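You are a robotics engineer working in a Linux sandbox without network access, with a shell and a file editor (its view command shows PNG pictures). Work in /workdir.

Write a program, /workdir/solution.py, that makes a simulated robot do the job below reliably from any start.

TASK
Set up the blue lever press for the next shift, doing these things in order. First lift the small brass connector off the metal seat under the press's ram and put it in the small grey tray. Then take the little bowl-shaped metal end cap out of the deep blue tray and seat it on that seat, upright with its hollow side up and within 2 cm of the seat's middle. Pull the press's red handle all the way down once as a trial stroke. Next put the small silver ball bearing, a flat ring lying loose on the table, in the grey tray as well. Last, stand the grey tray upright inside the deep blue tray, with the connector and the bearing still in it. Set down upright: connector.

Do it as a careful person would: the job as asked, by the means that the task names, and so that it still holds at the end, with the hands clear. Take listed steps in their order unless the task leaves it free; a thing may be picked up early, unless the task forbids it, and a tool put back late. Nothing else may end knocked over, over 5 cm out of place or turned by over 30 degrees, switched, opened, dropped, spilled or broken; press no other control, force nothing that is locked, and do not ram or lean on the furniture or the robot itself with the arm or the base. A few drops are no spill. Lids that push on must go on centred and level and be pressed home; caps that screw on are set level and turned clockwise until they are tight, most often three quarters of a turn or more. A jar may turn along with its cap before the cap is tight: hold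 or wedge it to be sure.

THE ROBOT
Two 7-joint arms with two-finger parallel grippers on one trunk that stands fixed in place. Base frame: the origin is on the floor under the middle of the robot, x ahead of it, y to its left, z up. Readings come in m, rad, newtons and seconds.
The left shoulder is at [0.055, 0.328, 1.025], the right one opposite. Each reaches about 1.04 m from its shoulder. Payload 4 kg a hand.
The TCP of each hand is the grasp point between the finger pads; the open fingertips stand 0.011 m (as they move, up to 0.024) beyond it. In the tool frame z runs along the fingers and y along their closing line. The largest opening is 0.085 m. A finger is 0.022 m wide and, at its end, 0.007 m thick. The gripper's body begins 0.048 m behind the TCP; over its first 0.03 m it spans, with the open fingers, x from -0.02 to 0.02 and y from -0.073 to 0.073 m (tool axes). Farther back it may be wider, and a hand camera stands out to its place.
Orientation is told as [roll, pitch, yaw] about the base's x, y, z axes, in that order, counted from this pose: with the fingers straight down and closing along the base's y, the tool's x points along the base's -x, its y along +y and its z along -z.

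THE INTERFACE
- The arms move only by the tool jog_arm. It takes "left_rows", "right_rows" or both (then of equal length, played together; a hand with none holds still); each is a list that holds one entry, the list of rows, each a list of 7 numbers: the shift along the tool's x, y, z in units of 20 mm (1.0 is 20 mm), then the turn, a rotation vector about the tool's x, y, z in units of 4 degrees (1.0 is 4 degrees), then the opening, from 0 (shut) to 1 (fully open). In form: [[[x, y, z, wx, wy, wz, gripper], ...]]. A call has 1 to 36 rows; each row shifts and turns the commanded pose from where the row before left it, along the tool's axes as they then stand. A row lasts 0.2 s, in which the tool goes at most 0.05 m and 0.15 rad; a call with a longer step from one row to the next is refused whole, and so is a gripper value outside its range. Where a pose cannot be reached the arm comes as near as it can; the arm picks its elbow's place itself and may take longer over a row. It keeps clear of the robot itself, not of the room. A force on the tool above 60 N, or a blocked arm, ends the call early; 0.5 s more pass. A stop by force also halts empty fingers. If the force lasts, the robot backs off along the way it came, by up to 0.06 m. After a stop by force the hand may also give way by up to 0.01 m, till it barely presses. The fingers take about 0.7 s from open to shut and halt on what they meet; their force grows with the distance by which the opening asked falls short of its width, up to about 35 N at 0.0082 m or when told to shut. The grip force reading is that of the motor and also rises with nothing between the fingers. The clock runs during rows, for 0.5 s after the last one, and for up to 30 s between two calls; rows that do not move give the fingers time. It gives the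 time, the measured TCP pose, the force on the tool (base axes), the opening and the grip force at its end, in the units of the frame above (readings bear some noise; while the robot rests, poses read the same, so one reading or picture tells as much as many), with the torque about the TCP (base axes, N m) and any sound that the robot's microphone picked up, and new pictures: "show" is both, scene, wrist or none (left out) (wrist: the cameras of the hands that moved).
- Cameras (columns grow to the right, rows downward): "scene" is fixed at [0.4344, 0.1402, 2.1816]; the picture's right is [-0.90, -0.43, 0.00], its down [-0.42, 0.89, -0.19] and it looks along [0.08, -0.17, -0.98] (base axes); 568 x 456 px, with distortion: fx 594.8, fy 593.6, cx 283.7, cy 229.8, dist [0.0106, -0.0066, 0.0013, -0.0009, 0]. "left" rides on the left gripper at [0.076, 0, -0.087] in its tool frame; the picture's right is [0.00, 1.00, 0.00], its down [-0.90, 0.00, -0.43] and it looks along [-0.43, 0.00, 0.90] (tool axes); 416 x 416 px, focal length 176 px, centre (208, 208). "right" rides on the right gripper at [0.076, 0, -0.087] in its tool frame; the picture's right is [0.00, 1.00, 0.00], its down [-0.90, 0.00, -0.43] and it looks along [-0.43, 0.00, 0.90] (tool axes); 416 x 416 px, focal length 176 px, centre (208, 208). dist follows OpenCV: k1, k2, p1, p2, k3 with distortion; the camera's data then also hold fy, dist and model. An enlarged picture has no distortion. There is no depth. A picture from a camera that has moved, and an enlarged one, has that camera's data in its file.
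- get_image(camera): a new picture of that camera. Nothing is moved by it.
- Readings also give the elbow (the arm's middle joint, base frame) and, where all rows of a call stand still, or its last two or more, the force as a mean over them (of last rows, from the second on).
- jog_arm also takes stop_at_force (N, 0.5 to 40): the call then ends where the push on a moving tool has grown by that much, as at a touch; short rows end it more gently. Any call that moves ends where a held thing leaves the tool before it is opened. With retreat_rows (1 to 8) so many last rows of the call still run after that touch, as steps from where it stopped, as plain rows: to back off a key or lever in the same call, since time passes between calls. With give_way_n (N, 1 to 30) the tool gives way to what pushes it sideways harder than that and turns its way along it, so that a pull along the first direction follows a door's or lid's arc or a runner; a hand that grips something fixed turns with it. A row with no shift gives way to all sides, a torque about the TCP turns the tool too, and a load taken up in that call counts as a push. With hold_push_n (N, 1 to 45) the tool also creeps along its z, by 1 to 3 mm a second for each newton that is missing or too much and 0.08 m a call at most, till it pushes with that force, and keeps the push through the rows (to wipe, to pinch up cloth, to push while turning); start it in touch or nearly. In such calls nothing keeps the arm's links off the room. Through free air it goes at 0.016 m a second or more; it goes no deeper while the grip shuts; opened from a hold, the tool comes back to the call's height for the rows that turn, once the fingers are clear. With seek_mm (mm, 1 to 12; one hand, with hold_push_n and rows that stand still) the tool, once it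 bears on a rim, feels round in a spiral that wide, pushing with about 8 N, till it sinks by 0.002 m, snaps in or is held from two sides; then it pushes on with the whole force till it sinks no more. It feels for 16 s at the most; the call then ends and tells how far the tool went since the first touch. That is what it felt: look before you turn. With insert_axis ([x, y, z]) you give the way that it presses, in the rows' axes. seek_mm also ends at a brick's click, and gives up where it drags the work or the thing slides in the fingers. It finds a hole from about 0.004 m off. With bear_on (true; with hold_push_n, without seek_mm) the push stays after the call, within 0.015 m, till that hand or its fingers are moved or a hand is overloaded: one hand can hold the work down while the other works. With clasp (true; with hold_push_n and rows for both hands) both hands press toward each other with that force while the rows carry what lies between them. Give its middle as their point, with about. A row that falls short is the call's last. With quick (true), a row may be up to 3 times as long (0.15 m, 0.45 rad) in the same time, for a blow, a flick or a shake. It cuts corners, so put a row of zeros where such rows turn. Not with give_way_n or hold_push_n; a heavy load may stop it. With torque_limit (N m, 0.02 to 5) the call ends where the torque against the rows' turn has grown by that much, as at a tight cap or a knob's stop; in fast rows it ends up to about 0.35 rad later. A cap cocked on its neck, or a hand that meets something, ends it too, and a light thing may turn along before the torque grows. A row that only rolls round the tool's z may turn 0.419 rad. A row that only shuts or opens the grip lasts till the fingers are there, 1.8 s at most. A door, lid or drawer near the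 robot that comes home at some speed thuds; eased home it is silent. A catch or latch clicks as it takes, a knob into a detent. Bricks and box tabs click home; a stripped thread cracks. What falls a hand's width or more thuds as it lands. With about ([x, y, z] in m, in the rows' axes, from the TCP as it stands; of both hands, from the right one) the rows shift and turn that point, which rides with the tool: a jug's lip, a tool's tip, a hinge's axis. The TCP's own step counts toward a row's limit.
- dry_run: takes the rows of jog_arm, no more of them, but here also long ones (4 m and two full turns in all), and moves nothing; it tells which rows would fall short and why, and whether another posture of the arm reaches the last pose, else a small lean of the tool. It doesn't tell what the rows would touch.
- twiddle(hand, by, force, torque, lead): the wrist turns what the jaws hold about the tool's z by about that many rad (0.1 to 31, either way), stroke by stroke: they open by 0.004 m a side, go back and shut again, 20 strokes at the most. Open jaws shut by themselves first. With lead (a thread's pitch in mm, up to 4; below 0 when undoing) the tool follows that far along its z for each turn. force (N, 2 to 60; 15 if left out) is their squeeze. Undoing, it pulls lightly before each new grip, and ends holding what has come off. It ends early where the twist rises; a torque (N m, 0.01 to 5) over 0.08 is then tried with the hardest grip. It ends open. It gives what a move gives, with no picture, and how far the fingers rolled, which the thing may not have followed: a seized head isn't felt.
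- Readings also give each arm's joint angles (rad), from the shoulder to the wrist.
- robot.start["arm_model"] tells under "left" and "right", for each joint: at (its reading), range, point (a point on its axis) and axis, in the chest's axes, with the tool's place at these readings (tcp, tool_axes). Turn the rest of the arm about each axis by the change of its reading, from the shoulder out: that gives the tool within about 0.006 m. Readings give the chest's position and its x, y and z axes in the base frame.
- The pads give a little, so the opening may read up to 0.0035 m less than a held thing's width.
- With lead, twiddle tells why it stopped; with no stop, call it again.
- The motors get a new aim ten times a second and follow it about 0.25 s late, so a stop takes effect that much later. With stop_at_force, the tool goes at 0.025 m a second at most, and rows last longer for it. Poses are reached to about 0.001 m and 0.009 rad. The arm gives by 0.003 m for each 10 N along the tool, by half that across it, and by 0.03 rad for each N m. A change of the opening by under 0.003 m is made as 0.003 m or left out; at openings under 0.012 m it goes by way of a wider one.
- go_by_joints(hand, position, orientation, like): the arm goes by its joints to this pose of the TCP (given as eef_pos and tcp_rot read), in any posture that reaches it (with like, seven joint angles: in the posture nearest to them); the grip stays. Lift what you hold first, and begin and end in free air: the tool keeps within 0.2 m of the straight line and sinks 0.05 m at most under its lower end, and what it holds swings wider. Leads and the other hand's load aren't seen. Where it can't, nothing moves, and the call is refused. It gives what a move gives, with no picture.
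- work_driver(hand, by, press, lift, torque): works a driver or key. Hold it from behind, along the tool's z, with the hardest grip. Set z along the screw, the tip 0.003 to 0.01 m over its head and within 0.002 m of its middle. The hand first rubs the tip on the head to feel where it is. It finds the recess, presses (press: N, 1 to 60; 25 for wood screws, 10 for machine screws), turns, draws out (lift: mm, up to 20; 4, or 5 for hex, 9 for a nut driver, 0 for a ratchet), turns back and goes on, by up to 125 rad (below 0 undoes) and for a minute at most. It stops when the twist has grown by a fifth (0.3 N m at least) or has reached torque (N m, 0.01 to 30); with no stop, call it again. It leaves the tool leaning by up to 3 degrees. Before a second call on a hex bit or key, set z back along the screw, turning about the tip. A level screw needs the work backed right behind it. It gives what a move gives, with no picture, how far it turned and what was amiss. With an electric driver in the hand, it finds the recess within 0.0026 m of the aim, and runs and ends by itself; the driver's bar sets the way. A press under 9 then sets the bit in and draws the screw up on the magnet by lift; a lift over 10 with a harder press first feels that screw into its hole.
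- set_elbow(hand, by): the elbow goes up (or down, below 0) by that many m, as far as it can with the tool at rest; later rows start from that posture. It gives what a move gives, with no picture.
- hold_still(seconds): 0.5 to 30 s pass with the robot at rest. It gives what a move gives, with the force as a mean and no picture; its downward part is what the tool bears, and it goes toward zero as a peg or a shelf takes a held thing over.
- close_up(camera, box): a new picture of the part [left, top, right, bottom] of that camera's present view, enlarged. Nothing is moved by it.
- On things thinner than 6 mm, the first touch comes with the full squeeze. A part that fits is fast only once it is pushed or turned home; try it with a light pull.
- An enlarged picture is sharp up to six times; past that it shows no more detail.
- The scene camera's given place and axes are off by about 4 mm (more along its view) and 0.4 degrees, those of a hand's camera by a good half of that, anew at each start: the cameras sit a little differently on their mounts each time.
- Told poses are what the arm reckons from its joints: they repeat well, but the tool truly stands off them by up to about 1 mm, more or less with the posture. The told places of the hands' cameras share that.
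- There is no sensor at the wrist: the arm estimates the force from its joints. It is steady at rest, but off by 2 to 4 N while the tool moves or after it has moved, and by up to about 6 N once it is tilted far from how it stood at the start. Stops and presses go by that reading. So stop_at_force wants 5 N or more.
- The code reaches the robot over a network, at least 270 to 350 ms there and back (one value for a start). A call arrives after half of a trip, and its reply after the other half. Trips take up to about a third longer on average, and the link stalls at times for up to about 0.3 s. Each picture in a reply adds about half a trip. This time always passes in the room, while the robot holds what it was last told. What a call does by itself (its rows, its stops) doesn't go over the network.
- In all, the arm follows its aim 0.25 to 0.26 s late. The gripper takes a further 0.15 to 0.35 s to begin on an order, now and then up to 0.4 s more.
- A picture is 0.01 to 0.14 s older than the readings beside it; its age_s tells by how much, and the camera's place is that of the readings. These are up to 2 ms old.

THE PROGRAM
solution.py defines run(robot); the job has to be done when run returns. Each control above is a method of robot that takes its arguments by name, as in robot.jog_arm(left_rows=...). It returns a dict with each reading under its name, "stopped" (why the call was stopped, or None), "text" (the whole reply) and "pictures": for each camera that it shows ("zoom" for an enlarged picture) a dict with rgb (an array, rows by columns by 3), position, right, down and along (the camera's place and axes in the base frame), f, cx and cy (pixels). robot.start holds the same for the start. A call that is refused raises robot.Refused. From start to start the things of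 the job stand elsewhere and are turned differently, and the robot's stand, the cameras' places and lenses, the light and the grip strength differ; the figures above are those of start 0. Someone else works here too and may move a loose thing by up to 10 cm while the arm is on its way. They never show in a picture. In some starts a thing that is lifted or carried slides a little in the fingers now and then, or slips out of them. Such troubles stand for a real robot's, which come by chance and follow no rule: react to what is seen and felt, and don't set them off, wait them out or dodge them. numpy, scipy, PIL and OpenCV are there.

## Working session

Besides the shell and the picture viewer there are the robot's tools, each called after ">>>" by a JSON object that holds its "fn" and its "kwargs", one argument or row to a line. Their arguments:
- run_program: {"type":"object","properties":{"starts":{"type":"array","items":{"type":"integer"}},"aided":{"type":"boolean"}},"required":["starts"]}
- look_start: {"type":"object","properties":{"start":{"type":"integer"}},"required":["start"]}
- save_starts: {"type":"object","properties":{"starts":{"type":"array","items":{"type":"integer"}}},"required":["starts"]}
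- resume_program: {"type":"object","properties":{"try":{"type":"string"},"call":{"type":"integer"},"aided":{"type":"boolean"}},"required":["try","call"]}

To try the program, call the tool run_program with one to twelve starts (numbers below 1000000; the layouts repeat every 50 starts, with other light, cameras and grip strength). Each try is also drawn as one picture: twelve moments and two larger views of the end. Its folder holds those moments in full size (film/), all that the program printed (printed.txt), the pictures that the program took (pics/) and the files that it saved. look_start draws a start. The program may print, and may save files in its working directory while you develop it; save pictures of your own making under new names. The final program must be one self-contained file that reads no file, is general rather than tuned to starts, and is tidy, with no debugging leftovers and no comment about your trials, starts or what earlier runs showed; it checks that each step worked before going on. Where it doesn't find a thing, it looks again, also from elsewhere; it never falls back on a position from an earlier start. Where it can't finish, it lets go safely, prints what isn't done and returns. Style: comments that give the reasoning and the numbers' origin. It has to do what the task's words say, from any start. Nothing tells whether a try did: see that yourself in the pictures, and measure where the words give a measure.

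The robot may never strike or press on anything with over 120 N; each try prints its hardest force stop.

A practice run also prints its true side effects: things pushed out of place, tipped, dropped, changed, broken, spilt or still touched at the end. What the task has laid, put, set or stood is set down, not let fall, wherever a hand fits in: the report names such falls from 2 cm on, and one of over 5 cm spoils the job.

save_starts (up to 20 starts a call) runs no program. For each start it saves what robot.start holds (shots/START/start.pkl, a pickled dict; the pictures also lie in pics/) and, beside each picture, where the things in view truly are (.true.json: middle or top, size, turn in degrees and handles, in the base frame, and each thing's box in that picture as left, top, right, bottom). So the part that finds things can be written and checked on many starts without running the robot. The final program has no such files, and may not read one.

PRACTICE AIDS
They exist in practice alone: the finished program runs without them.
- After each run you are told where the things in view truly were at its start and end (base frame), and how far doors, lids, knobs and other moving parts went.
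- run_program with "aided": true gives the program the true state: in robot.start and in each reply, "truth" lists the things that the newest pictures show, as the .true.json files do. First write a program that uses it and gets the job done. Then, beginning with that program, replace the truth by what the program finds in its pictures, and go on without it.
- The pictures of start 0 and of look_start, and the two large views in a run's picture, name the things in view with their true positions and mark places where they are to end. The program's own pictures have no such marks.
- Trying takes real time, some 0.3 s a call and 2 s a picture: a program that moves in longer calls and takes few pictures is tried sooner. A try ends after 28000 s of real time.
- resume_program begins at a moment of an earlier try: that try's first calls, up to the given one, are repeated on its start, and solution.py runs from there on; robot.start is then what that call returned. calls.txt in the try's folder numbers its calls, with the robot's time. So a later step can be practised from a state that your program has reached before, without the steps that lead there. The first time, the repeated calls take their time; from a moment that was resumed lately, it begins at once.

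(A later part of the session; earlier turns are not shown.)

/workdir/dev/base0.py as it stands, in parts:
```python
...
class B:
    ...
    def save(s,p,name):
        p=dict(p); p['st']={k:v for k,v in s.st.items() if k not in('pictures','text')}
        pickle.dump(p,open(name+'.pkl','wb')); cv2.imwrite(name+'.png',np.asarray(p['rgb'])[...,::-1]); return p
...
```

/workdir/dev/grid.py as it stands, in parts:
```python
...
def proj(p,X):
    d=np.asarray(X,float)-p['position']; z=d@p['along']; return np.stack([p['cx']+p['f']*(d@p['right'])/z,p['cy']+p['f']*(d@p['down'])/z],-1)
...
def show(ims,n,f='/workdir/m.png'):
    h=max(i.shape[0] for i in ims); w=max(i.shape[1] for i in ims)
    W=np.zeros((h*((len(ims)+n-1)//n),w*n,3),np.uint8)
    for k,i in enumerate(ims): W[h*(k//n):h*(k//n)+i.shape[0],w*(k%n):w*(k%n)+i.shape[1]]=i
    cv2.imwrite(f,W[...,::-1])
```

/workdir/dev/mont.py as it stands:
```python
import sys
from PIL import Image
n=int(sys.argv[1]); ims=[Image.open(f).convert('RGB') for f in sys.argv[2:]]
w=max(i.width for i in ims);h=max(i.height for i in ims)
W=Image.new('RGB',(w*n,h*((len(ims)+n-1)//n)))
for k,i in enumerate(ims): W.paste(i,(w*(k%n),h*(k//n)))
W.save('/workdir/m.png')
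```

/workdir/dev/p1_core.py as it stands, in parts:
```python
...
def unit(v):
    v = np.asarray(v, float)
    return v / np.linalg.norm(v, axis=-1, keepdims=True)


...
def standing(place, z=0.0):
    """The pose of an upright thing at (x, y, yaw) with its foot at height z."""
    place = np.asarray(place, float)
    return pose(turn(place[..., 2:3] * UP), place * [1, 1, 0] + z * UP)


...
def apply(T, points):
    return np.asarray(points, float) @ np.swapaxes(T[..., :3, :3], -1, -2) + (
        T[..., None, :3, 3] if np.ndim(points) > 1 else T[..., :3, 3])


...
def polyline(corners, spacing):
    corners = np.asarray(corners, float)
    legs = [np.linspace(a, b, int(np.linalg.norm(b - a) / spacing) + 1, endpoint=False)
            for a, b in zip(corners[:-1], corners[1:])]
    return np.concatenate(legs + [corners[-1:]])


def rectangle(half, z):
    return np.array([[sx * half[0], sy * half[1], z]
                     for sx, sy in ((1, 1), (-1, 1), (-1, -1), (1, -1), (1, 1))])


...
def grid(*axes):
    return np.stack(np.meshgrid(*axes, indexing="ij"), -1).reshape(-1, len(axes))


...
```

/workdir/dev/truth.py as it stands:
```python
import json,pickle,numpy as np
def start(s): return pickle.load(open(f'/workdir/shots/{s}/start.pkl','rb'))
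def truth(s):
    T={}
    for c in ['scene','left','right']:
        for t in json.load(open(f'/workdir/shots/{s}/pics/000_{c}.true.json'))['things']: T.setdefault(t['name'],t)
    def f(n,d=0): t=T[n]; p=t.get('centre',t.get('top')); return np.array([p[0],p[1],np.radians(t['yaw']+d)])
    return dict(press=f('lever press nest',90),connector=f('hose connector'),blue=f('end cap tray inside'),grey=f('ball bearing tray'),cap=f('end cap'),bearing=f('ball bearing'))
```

>>> {"fn": "run_program", "kwargs": {
  "starts": [0],
  "aided": true
}}

```text
start 0: the program ran to its end; ended at 136 s after 63 calls; force stops 0; side effects: none; picture: runs/006_start0/film.png
truly, at the start (base frame, m): hose connector middle [0.888, -0.017, 0.828], turned 18.0 degrees; ball bearing tray inside top [0.617, 0.227, 0.757], turned 17.0 degrees; end cap middle [0.513, -0.244, 0.765], turned 92.0 degrees; lever press nest top [0.88, -0.02, 0.81], turned -90.0 degrees; lever press handle middle [0.857, -0.06, 1.313], turned to -0.0 degrees (shut 0.0, open 80.0); ball bearing middle [0.55, 0.1, 0.753], turned 9.0 degrees; ball bearing tray middle [0.617, 0.227, 0.772], turned 17.0 degrees; end cap tray inside top [0.485, -0.244, 0.757], turned 94.0 degrees; end cap tray middle [0.485, -0.244, 0.805], turned 94.0 degrees
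truly, at the end (base frame, m): hose connector middle [0.888, -0.017, 0.828], turned 18.0 degrees; ball bearing tray inside top [0.617, 0.226, 0.757], turned 17.0 degrees; lever press nest top [0.88, -0.02, 0.81], turned -90.0 degrees; lever press handle middle [0.857, -0.06, 1.313], turned to -0.0 degrees (shut 0.0, open 80.0); ball bearing middle [0.55, 0.1, 0.753], turned 9.0 degrees; ball bearing tray middle [0.617, 0.226, 0.772], turned 17.0 degrees; end cap tray inside top [0.485, -0.244, 0.757], turned 94.0 degrees; lever press ram middle [0.88, -0.02, 1.054], slid to 0.0 (shut 0.0, open 0.08)
truly, parts that move: lever press handle turns from 0 (shut) to 80 (open) degrees: -0 at the start, -0 to 54.5 on the way, -0 at the end; lever press ram slides from 0 (shut) to 80 (open) mm: -0 at the start, -0 to 54.5 on the way, 0 at the end
.6249]
 [-0.002   0.     -1.      1.1293]
 [ 0.      0.      0.      1.    ]]
q [-1.9372 -0.7583 -1.425   1.0076 -0.9543  0.6678  0.0651] end [-1.8929 -0.8911 -2.2838  1.9973 -0.7146 -0.9389 -0.2101] slack 0.5295722072736058 room 0.05220766902566531 True
pre 97.5 [0.7393, -0.0598, 1.4162] err [-0.1763  0.2    -0.3184] [-0.      0.0013  0.0036] F [-0.3, 3.9, 3.0] [-0.45, 0.44, -0.51] op 0.0851 0.1 None []
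at 99.8 [0.8089, -0.0604, 1.4042] err [ 0.4872 -0.4    -0.163 ] [ 0.0024 -0.0018 -0.0068] F [0.6, 3.5, 1.8] [-0.32, 0.3, -0.5] op 0.0851 0.0 None []
grip 101.9 [0.8084, -0.0601, 1.4047] err [-0.0128 -0.1     0.337 ] [ 0.0027 -0.0038 -0.0048] F [1.1, 3.8, 1.7] [-0.52, 0.28, -0.17] op 0.0267 34.8 None []
arc 104.3 [0.7688, -0.0604, 1.3813] err [ 0.9245 -0.4     1.0669] [-0.0016 -0.0088  0.0027] F [2.7, 4.2, 3.1] [-0.16, -0.26, -0.19] op 0.0267 34.9 None []
[10.2]
arc 106.8 [0.7315, -0.0602, 1.349] err [-0.6198 -0.2    -0.4317] [-0.0019  0.0071  0.0017] F [4.8, 5.5, 3.2] [-0.27, 0.02, -0.51] op 0.0267 35.2 None []
[21.1]
arc 109.2 [0.7024, -0.06, 1.3138] err [0.1685 0.     0.9101] [ 0.0074 -0.0054 -0.0028] F [4.2, 2.8, 3.8] [0.19, 0.36, 0.04] op 0.0267 35.0 None []
[30.1]
arc 111.7 [0.678, -0.0602, 1.2733] err [-1.1185 -0.2     1.5873] [-0.0034 -0.0033 -0.0013] F [1.0, 4.9, 6.4] [-0.13, 0.14, -0.87] op 0.0267 34.6 None []
[39.0]
arc 114.1 [0.6615, -0.0601, 1.2292] err [-1.9825 -0.1     2.0537] [ 0.     -0.0002 -0.0024] F [-1.0, 1.0, 6.8] [-0.09, -0.35, 0.45] op 0.0267 34.7 None []
[47.7]
arc 116.5 [0.6546, -0.0603, 1.1937] err [-1.1988 -0.3    13.1604] [ 0.0038 -0.0258  0.0035] F [-4.5, 5.4, 24.6] [-0.21, -0.54, -0.89] op 0.0267 34.9 None []
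[54.5]
arc 118.5 [0.6557, -0.0598, 1.1411] err [-0.6008  0.2     7.7962] [-0.0098  0.0602 -0.0008] F [-0.6, 3.4, 0.9] [-0.18, 0.25, -0.55] op 0.0 28.0 stopped in row 3 (right hand): the held thing left the tool; the commanded pose is now the measured one ['stopped in row 3 (right hand): the held thing left the tool; the commanded pose is now the measured one']
[-0.0]
arc 120.9 [0.6647, -0.0606, 1.0865] err [-0.2735 -0.6    -0.369 ] [-0.0009 -0.0021  0.0015] F [0.0, 4.2, 1.7] [-0.03, 0.25, -0.61] op 0.0 28.2 None []
[-0.0]
half 126.9 [0.6804, -0.059, 1.2721] err [1.2815 1.     0.3873] [ 0.0027 -0.0022  0.0004] F [0.9, 4.0, 1.0] [-0.14, 0.22, -0.61] op 0.0 28.2 None []
near 130.7 [0.7679, -0.06, 1.3792] err [ 0.0245  0.     -1.0331] [-0.0067  0.003  -0.0029] F [-0.6, 3.5, 0.7] [-0.26, 0.3, -0.42] op 0.0 27.5 None []
[-0.0]
```

```bash
cd /workdir/runs/006_start0; head -36 printed.txt | cut -c1-330; python3 ../../dev/mont.py 4 a?.png b?.png c4.png c5.png film/02* film/04* film/06*
```

```text
[0.0664 0.0037]
q [-2.3308 -0.8183 -2.027   1.5077 -0.7507  1.2892  1.665 ] end [-2.0759 -1.1362 -2.4803  0.8076 -0.6088  1.3424  2.4791] slack 0.4177618717503593 room 0.03304598576650919 True
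hover 20.1 [0.5439, 0.2053, 0.9074] err [0.0573 0.6664 0.1   ] [ 0.0038  0.0012 -0.0025] F [-0.4, -2.2, 2.8] [0.23, -0.05, 0.03] op 0.0399 0.1 None []
[-2.327 -0.826 -2.012  1.504 -0.757  1.299  1.672]
again 21.2 [0.5439, 0.2038, 0.9078] err [ 0.0573 -0.8336  0.5   ] [-0.0042 -0.0034 -0.0015] F [-0.6, 1.4, -0.3] [-0.17, 0.01, -0.07] op 0.0399 0.1 None []
again 22.2 [0.5434, 0.205, 0.9061] err [-0.4427  0.3664 -1.2   ] [0.0029 0.0009 0.0065] F [1.3, -0.9, 0.2] [0.07, 0.16, 0.0] op 0.0399 0.0 None []
zero 23.3 [0.5436, 0.205, 0.9064] err [-0.2427  0.3664 -0.9   ] [0.0029 0.0009 0.0065] F [1.3, -0.8, 0.2] [0.04, 0.16, 0.0] op 0.0399 0.1 None []
zero 24.3 [0.5436, 0.2051, 0.9064] err [-0.2427  0.4664 -0.9   ] [0.0029 0.0009 0.0065] F [1.3, -0.9, 0.2] [0.06, 0.16, 0.0] op 0.0399 0.1 None []
down 26.2 [0.5439, 0.2048, 0.8076] err [0.0573 0.1664 0.3   ] [-0.0035  0.001  -0.0015] F [-1.2, -2.1, 0.9] [0.27, -0.12, 0.05] op 0.0399 0.0 None []
down 27.3 [0.5439, 0.2046, 0.8078] err [ 0.0573 -0.0336  0.5   ] [-0.0035  0.001  -0.0015] F [-1.1, -1.6, 0.7] [0.18, -0.1, 0.02] op 0.0399 0.0 None []
grip 28.9 [0.5438, 0.2041, 0.807] err [-0.0427 -0.5336 -0.3   ] [ 0.001   0.0035 -0.0015] F [-0.6, -2.4, 1.7] [0.32, 0.02, -0.06] op 0.0168 35.0 None []
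lift 33.3 [0.5433, 0.2043, 0.9378] err [-0.5427 -0.3336  0.5   ] [0.0019 0.0006 0.0005] F [0.1, -0.4, -2.4] [0.07, 0.0, 0.04] op 0.0168 34.6 None []
[{'name': 'ball bearing tray inside', 'top': [0.616, 0.227, 0.888], 'size': [0.13, 0.09], 'yaw': 17.0}, {'name': 'ball bearing tray', 'centre': [0.616, 0.227, 0.903], 'size': [0.17, 0.13, 0.045], 'yaw': 17.0, 'tilt': 0, 'foot_top_z': [0.88, 0.926]}]
 35.7 [0.5433, 0.2043, 0.9375]  F [0.1, -0.4, -2.2] [0.06, 0.0, 0.04] op 0.0168 34.7 None []
[[-0.3605  0.9327  0.0052  0.1685]
 [ 0.9328  0.3605 -0.0023 -0.6243]
 [-0.004   0.004  -1.      1.1289]
 [ 0.      0.      0.      1.    ]]
over 46.1 [0.4815, -0.1883, 0.9372] err [ 0.3715  0.3352 -0.1   ] [ 0.0005 -0.007   0.0072] F [-0.7, -1.9, -1.4] [0.29, -0.1, 0.02] op 0.0168 34.8 None []
[-2.108 -1.044 -2.419  0.59  -0.606  1.621  2.41 ]
[{'name': 'ball bearing tray inside', 'top': [0.487, -0.264, 0.888], 'size': [0.13, 0.09], 'yaw': -85.0}, {'name': 'ball bearing tray', 'centre': [0.487, -0.264, 0.903], 'size': [0.17, 0.13, 0.045], 'yaw': -85.0, 'tilt': 0, 'foot_top_z': [0.88, 0.926]}]
in 51.4 [0.4808, -0.1887, 0.8389] err [-0.3285 -0.0648 24.6   ] [0.0016 0.0051 0.0002] F [-0.4, -1.2, -1.1] [0.26, -0.11, -0.04] op 0.0168 34.8 None []
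back 59.8 [0.5456, 0.2045, 0.8169] err [ 1.7573 -0.1336  9.6   ] [-0.0029 -0.0009 -0.0055] F [-0.9, -0.6, -0.4] [-0.01, -0.08, -0.04] op 0.0168 34.7 None []
touch 62.2 [0.5448, 0.2041, 0.807] err [ 0.9573 -0.5336 -0.3   ] [-0.0019 -0.0006 -0.0055] F [-0.8, -1.2, 0.9] [0.15, -0.15, -0.04] op 0.0168 34.2 stopped in row 8 (left hand): the force on the tool changed by as much as was asked; the commanded pose now lies on the row's line, as far along as the tool got ["stopped in row 8 (le
[[-0.3679 -0.9298  0.0007  0.1681]
 [-0.9298  0.3679  0.0019  0.6249]
 [-0.002   0.     -1.      1.1293]
 [ 0.      0.      0.      1.    ]]
q [-1.9372 -0.7583 -1.425   1.0076 -0.9543  0.6678  0.0651] end [-1.8929 -0.8911 -2.2838  1.9973 -0.7146 -0.9389 -0.2101] slack 0.5295722072736058 room 0.05220766902566531 True
pre 97.5 [0.7393, -0.0598, 1.4162] err [-0.1763  0.2    -0.3184] [-0.      0.0013  0.0036] F [-0.3, 3.9, 3.0] [-0.45, 0.44, -0.51] op 0.0851 0.1 None []
at 99.8 [0.8089, -0.0604, 1.4042] err [ 0.4872 -0.4    -0.163 ] [ 0.0024 -0.0018 -0.0068] F [0.6, 3.5, 1.8] [-0.32, 0.3, -0.5] op 0.0851 0.0 None []
grip 101.9 [0.8084, -0.0601, 1.4047] err [-0.0128 -0.1     0.337 ] [ 0.0027 -0.0038 -0.0048] F [1.1, 3.8, 1.7] [-0.52, 0.28, -0.17] op 0.0267 34.8 None []
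arc 104.3 [0.7688, -0.0604, 1.3813] err [ 0.9245 -0.4     1.0669] [-0.0016 -0.0088  0.0027] F [2.7, 4.2, 3.1] [-0.16, -0.26, -0.19] op 0.0267 34.9 None []
[10.2]
arc 106.8 [0.7315, -0.0602, 1.349] err [-0.6198 -0.2    -0.4317] [-0.0019  0.0071  0.0017] F [4.8, 5.5, 3.2] [-0.27, 0.02, -0.51] op 0.0267 35.2 None []
[21.1]
```

View /workdir/m.png

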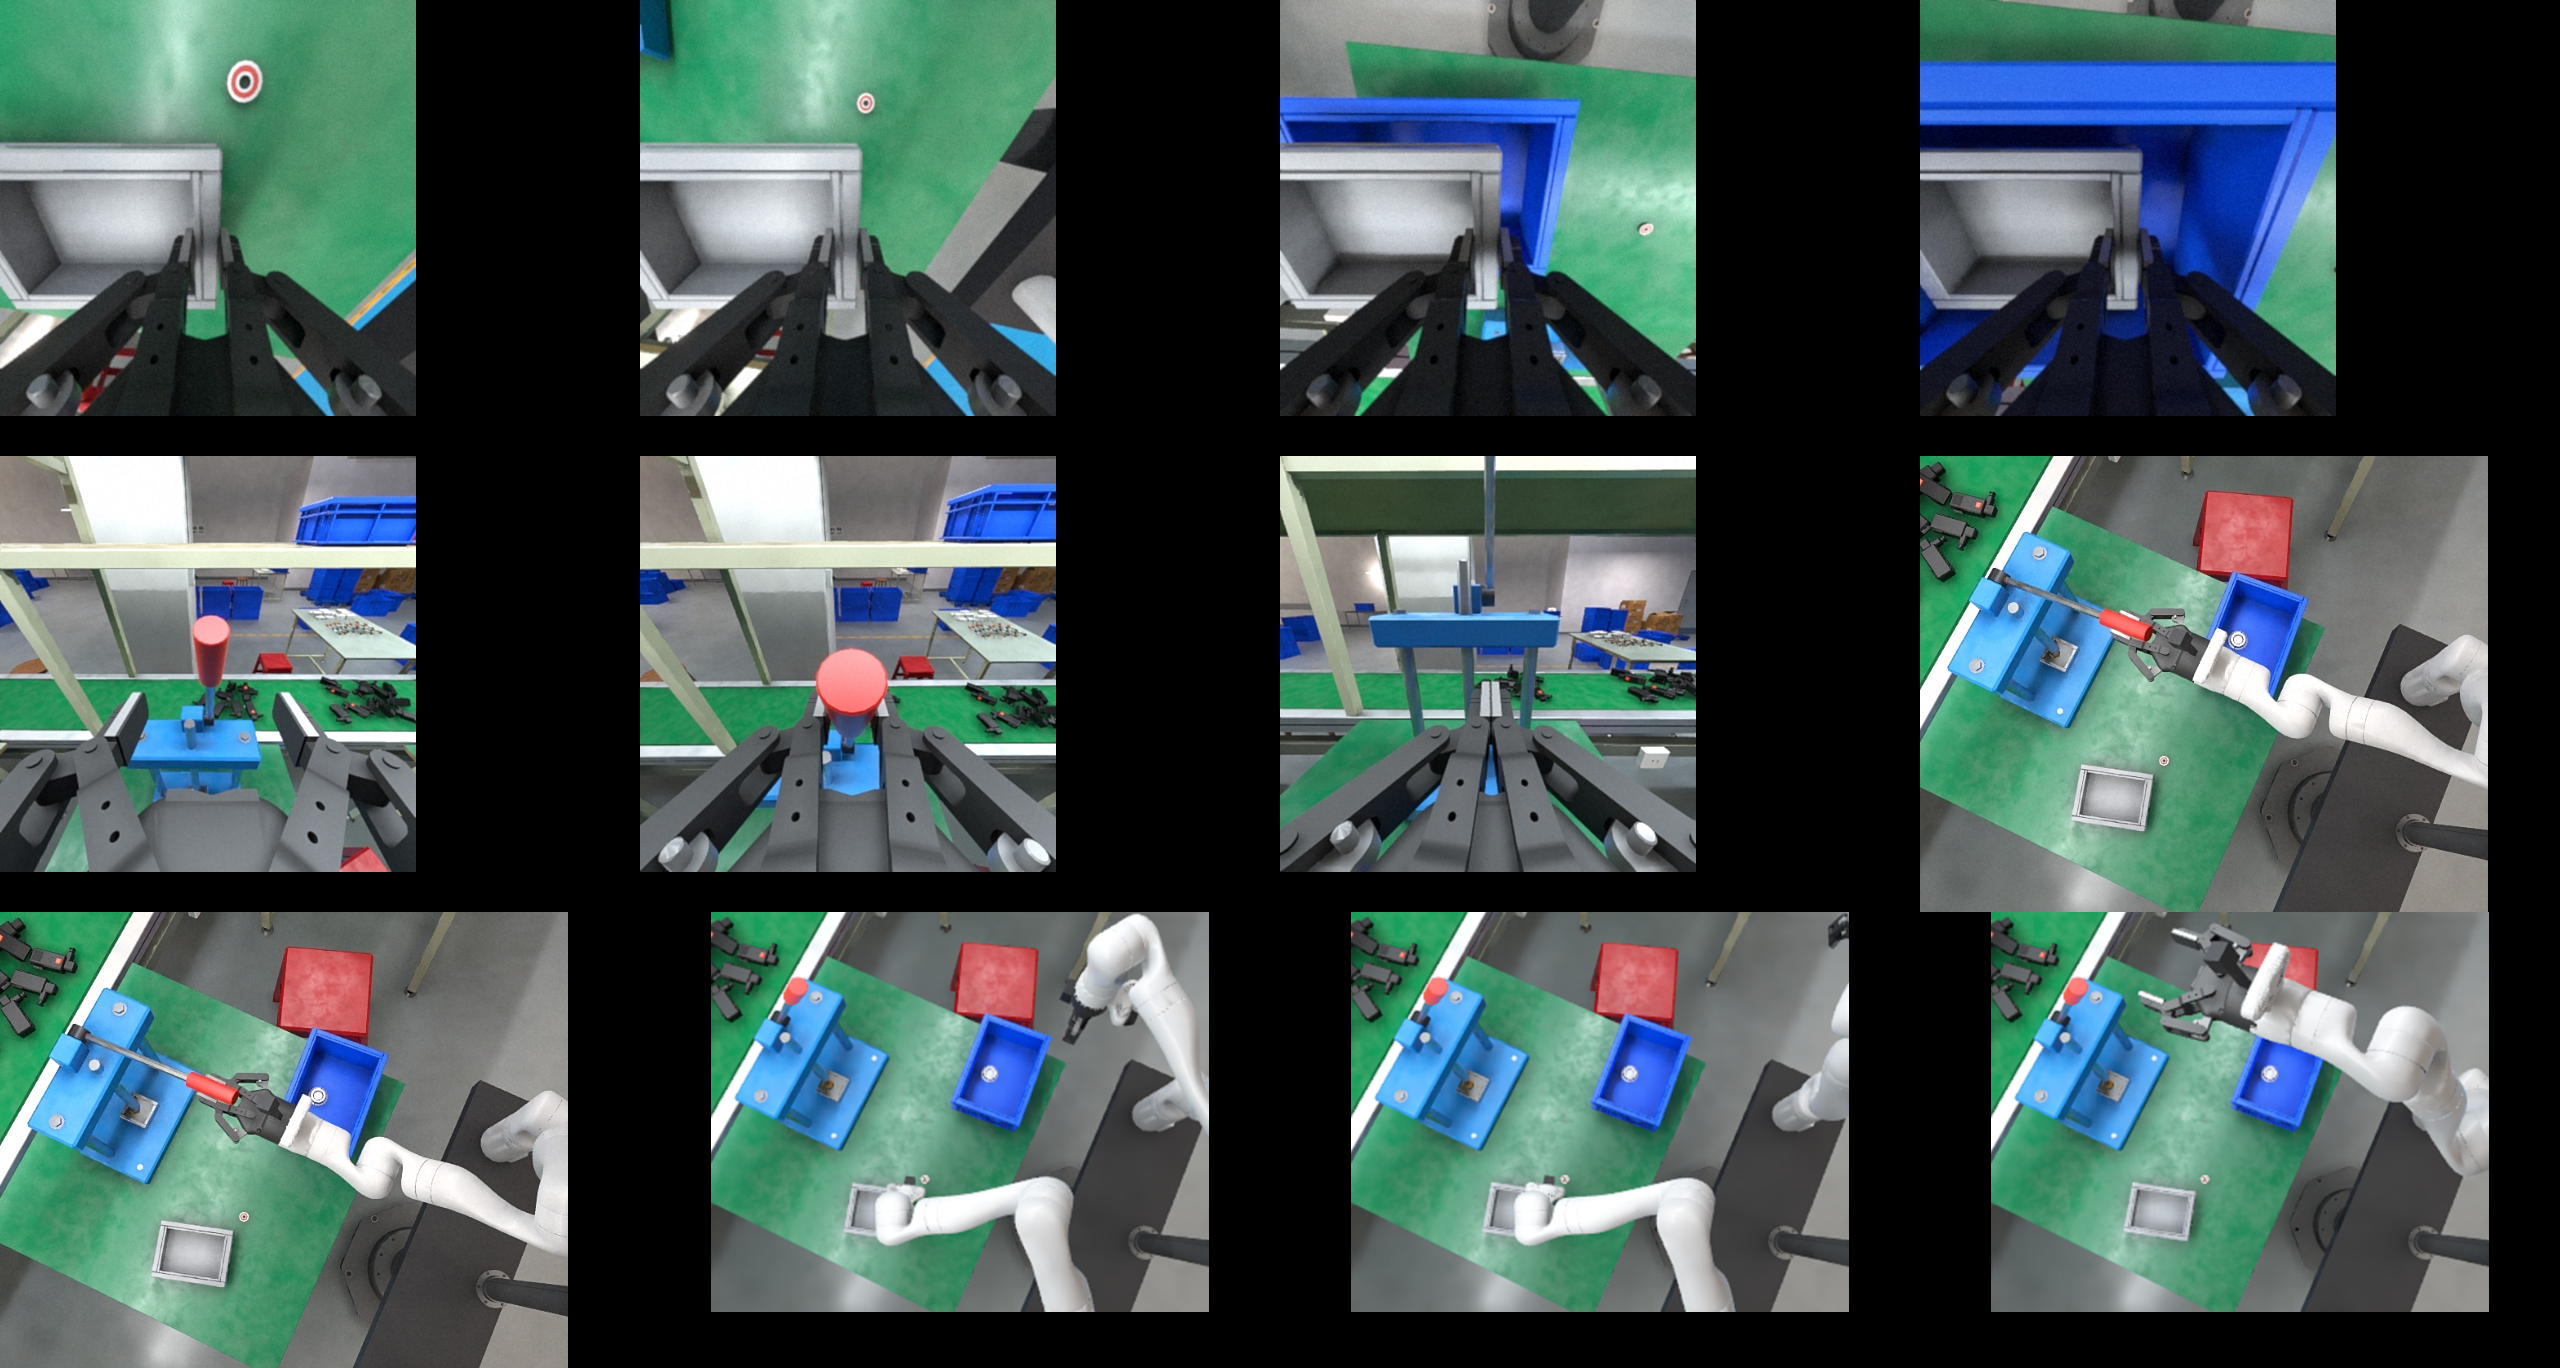

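```bash
cd /workdir/dev; cat > t_col.py <<'E'
from p1_core import *
from truth import *
from grid import proj
np.set_printoptions(precision=2,suppress=True,linewidth=220)
def samp(p,X):
    uv=proj(p,X).astype(int); h,w=p['rgb'].shape[:2]; ok=(uv[:,0]>=0)&(uv[:,0]<w)&(uv[:,1]>=0)&(uv[:,1]<h)
    c=p['rgb'][uv[ok,1],uv[ok,0]]
    return np.median(c,0) if len(c) else np.zeros(3)
def hsv(c): return cv2.cvtColor(np.float32(c/255.)[None,None],cv2.COLOR_RGB2HSV)[0,0]
for s in range(30):
    T=truth(s);p=start(s)['pictures']['scene']
    o=[]
    for n,X in [('grey',polyline(rectangle([0.076,0.056],0.795),0.01)),('blue',polyline(rectangle([0.121,0.086],0.86),0.01)),('press',polyline(rectangle([0.02,0.1],1.13),0.01)+[0.01,0,0]),('press',np.array([[-0.07,y,0.79] for y in np.arange(-.1,.1,.01)])),('press',np.c_[grid(np.arange(-.5,0,.03),np.arange(-.3,.4,.03)),np.full(17*24,0.75)])]:
        c=samp(p,apply(standing(T[n]),X)); o.append('%3d %3d %3d (h%3d s%.2f)'%(*c,*hsv(c)[:2]))
    print('%2d'%s,' | '.join(o))
E
python3 t_col.py; python3 -c "
from PIL import Image
W=Image.new('RGB',(416*4,220*4))
for i in range(16):
    W.paste(Image.open(f'/workdir/shots/{i}/pics/000_{[\"left\",\"right\"][i%2]}.png').crop((0,196,416,416)),(416*(i%4),220*(i//4)))
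W.save('/workdir/m.png')"
```

```text
 0 195 200 200 (h179 s0.02) |  31  82 195 (h221 s0.84) | 101 192 255 (h204 s0.60) | 102 183 254 (h208 s0.60) |  99 164 144 (h161 s0.40)
 1 115 129 134 (h195 s0.14) |  51  94 193 (h221 s0.74) |  60 140 206 (h207 s0.71) |  66 137 206 (h209 s0.68) |  69 123 119 (h175 s0.44)
 2 166 174 184 (h213 s0.10) |  70  98 216 (h228 s0.68) |  65 144 224 (h210 s0.71) |  73 142 218 (h211 s0.67) |  70 123 115 (h170 s0.43)
 3 141 151 168 (h217 s0.16) |  33  96 254 (h222 s0.87) |  85 153 239 (h213 s0.64) |  86 156 244 (h213 s0.65) |  78 136 134 (h177 s0.43)
 4 146 169 172 (h186 s0.15) |  59 120 245 (h220 s0.76) |  80 171 248 (h207 s0.68) |  88 175 252 (h208 s0.65) |  99 168 156 (h169 s0.41)
 5 125 141 136 (h161 s0.11) |  81 103 229 (h231 s0.65) |  71 154 225 (h207 s0.68) |  79 152 220 (h209 s0.64) |  83 139 126 (h165 s0.41)
 6 118 128 132 (h197 s0.11) |  44  88 204 (h223 s0.78) |  60 137 208 (h208 s0.71) |  63 125 189 (h210 s0.67) |  61 107  97 (h166 s0.43)
 7 144 159 153 (h155 s0.09) |  64 108 223 (h223 s0.71) |  70 135 188 (h206 s0.63) |  77 143 206 (h209 s0.63) |  71 122 110 (h165 s0.42)
 8 108 108 114 (h240 s0.05) |  43  94 232 (h223 s0.81) | 123 191 254 (h208 s0.52) | 117 183 253 (h210 s0.54) |  86 147 140 (h173 s0.41)
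 9 143 153 155 (h190 s0.08) |  48  91 205 (h223 s0.77) |  54 135 205 (h207 s0.74) |  60 128 193 (h209 s0.69) |  57 109  96 (h164 s0.48)
10 111 112 102 (h 66 s0.09) |  21  66 170 (h221 s0.88) |  81 139 190 (h208 s0.57) |  80 134 184 (h208 s0.57) |  69 112  93 (h153 s0.38)
11  88  94  97 (h200 s0.09) |  45  84 180 (h222 s0.75) |  52 127 195 (h208 s0.73) |  53 112 175 (h211 s0.70) |  57 106  92 (h162 s0.46)
12 121 136 146 (h204 s0.17) |  36  88 220 (h223 s0.84) |  65 142 219 (h210 s0.70) |  71 141 215 (h210 s0.67) |  69 125 119 (h173 s0.45)
13 140 148 154 (h205 s0.09) |  70 120 244 (h222 s0.71) |  68 150 222 (h208 s0.69) |  73 145 216 (h209 s0.66) |  72 127 118 (h170 s0.43)
14 160 172 186 (h212 s0.14) |  43  93 211 (h222 s0.80) |  72 144 211 (h208 s0.66) |  74 141 209 (h210 s0.65) |  70 125 124 (h178 s0.44)
15 107 118 127 (h207 s0.16) |  12  68 198 (h221 s0.94) |  83 170 247 (h208 s0.66) |  87 161 238 (h210 s0.63) |  84 145 140 (h175 s0.42)
16 137 148 159 (h210 s0.14) |  26  80 216 (h222 s0.88) |  74 148 230 (h211 s0.68) |  73 141 218 (h212 s0.66) |  67 120 118 (h177 s0.44)
17 153 152 153 (h300 s0.01) |  44  97 216 (h221 s0.80) |  80 156 221 (h207 s0.64) |  81 146 208 (h209 s0.61) |  82 129 119 (h167 s0.36)
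18 125 133 138 (h203 s0.09) |  31  82 201 (h222 s0.85) |  66 129 194 (h210 s0.66) |  70 130 191 (h210 s0.63) |  74 121 112 (h168 s0.39)
19 174 179 184 (h210 s0.05) |  77 122 237 (h223 s0.68) |  68 161 236 (h206 s0.71) |  69 152 227 (h208 s0.69) |  73 137 115 (h159 s0.47)
20 137 132 130 (h 17 s0.05) |  66 112 210 (h220 s0.69) |  88 143 205 (h211 s0.57) |  94 150 209 (h210 s0.55) |  78 122 111 (h165 s0.36)
21 125 139 147 (h201 s0.15) |  32  89 223 (h222 s0.86) |  80 149 219 (h210 s0.63) |  80 147 216 (h210 s0.63) |  65 124 115 (h170 s0.48)
22 181 185 190 (h213 s0.05) |  27  74 189 (h222 s0.86) |  90 180 251 (h206 s0.64) |  92 169 240 (h208 s0.61) |  86 148 133 (h165 s0.42)
23 174 184 184 (h179 s0.05) |  37 102 223 (h219 s0.83) |  93 161 233 (h210 s0.60) |  95 163 234 (h210 s0.59) |  86 143 132 (h168 s0.40)
24  97 114 105 (h148 s0.15) |  74 119 203 (h219 s0.64) |  75 143 202 (h207 s0.63) |  79 148 211 (h208 s0.62) |  76 120 110 (h166 s0.37)
25 142 152 157 (h200 s0.10) |  60  97 190 (h222 s0.68) |  67 152 225 (h207 s0.70) |  76 145 221 (h211 s0.66) |  77 134 127 (h172 s0.43)
26 140 143 148 (h217 s0.05) |  39  87 215 (h223 s0.82) |  68 152 228 (h208 s0.70) |  75 148 221 (h210 s0.66) |  86 142 124 (h160 s0.39)
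27 153 149 145 (h 29 s0.05) |  56  97 209 (h223 s0.73) |  68 141 202 (h207 s0.66) |  76 138 195 (h208 s0.61) |  74 120 106 (h162 s0.38)
28 185 195 198 (h193 s0.07) |  68 118 237 (h222 s0.71) |  78 169 239 (h206 s0.67) |  84 165 234 (h207 s0.64) |  90 155 136 (h162 s0.42)
29 153 160 161 (h187 s0.05) |  51  99 219 (h222 s0.77) |  66 150 221 (h207 s0.70) |  73 142 209 (h209 s0.65) |  71 127 110 (h161 s0.44)
```

View /workdir/m.png

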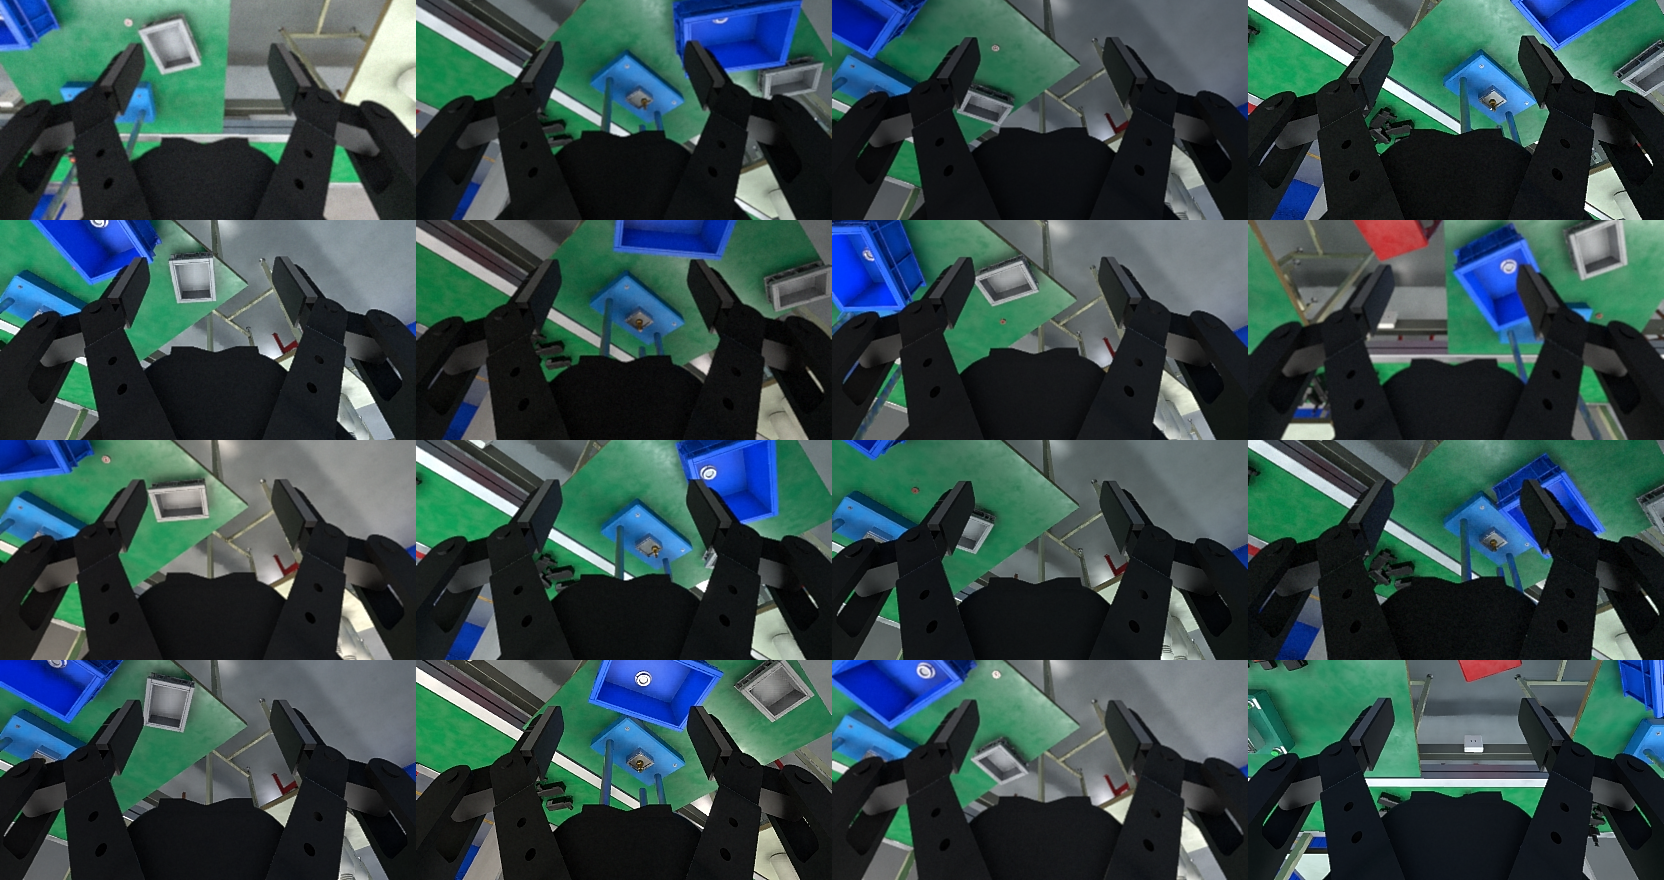

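```bash
cd /workdir/dev; python3 -c "
from grid import *
from truth import *
A=np.array([start(s)['pictures'][h]['rgb'] for s in range(30) for h in('left','right')]).astype(float)
m=(A.max(-1)<62).mean(0); med=np.median(A,0)
im=cv2.resize(np.uint8(255*(med/255)**0.6)[208:,:],None,fx=4,fy=4,interpolation=cv2.INTER_CUBIC)
p=dict(position=np.array([0.076,0,-0.087]),right=np.array([0,1.,0]),down=unit([-0.9024,0,-0.4309]),along=unit([-0.4309,0,0.9024]),f=176.4,cx=208,cy=208)
def line(a,b,c=(255,0,0)):
    for s in(1,-1):
        uv=(proj(p,np.array([a,b])*[1,s,1])-[0,208])*4-0.5; cv2.line(im,tuple(np.int32(uv[0])),tuple(np.int32(uv[1])),c,1)
y=0.04255
line([-.011,y,-.0265],[-.011,y,.011]);line([-.011,y,.011],[.011,y,.011]);line([.011,y,.011],[.011,y+.0065,.011]);line([.011,y+.013,.001],[.011,y+.013,-.025])
line([0.015,0,-0.048],[0.015,0.02,-0.048],(0,255,0))
show([im],1)
"
```

```text
(no output)
```

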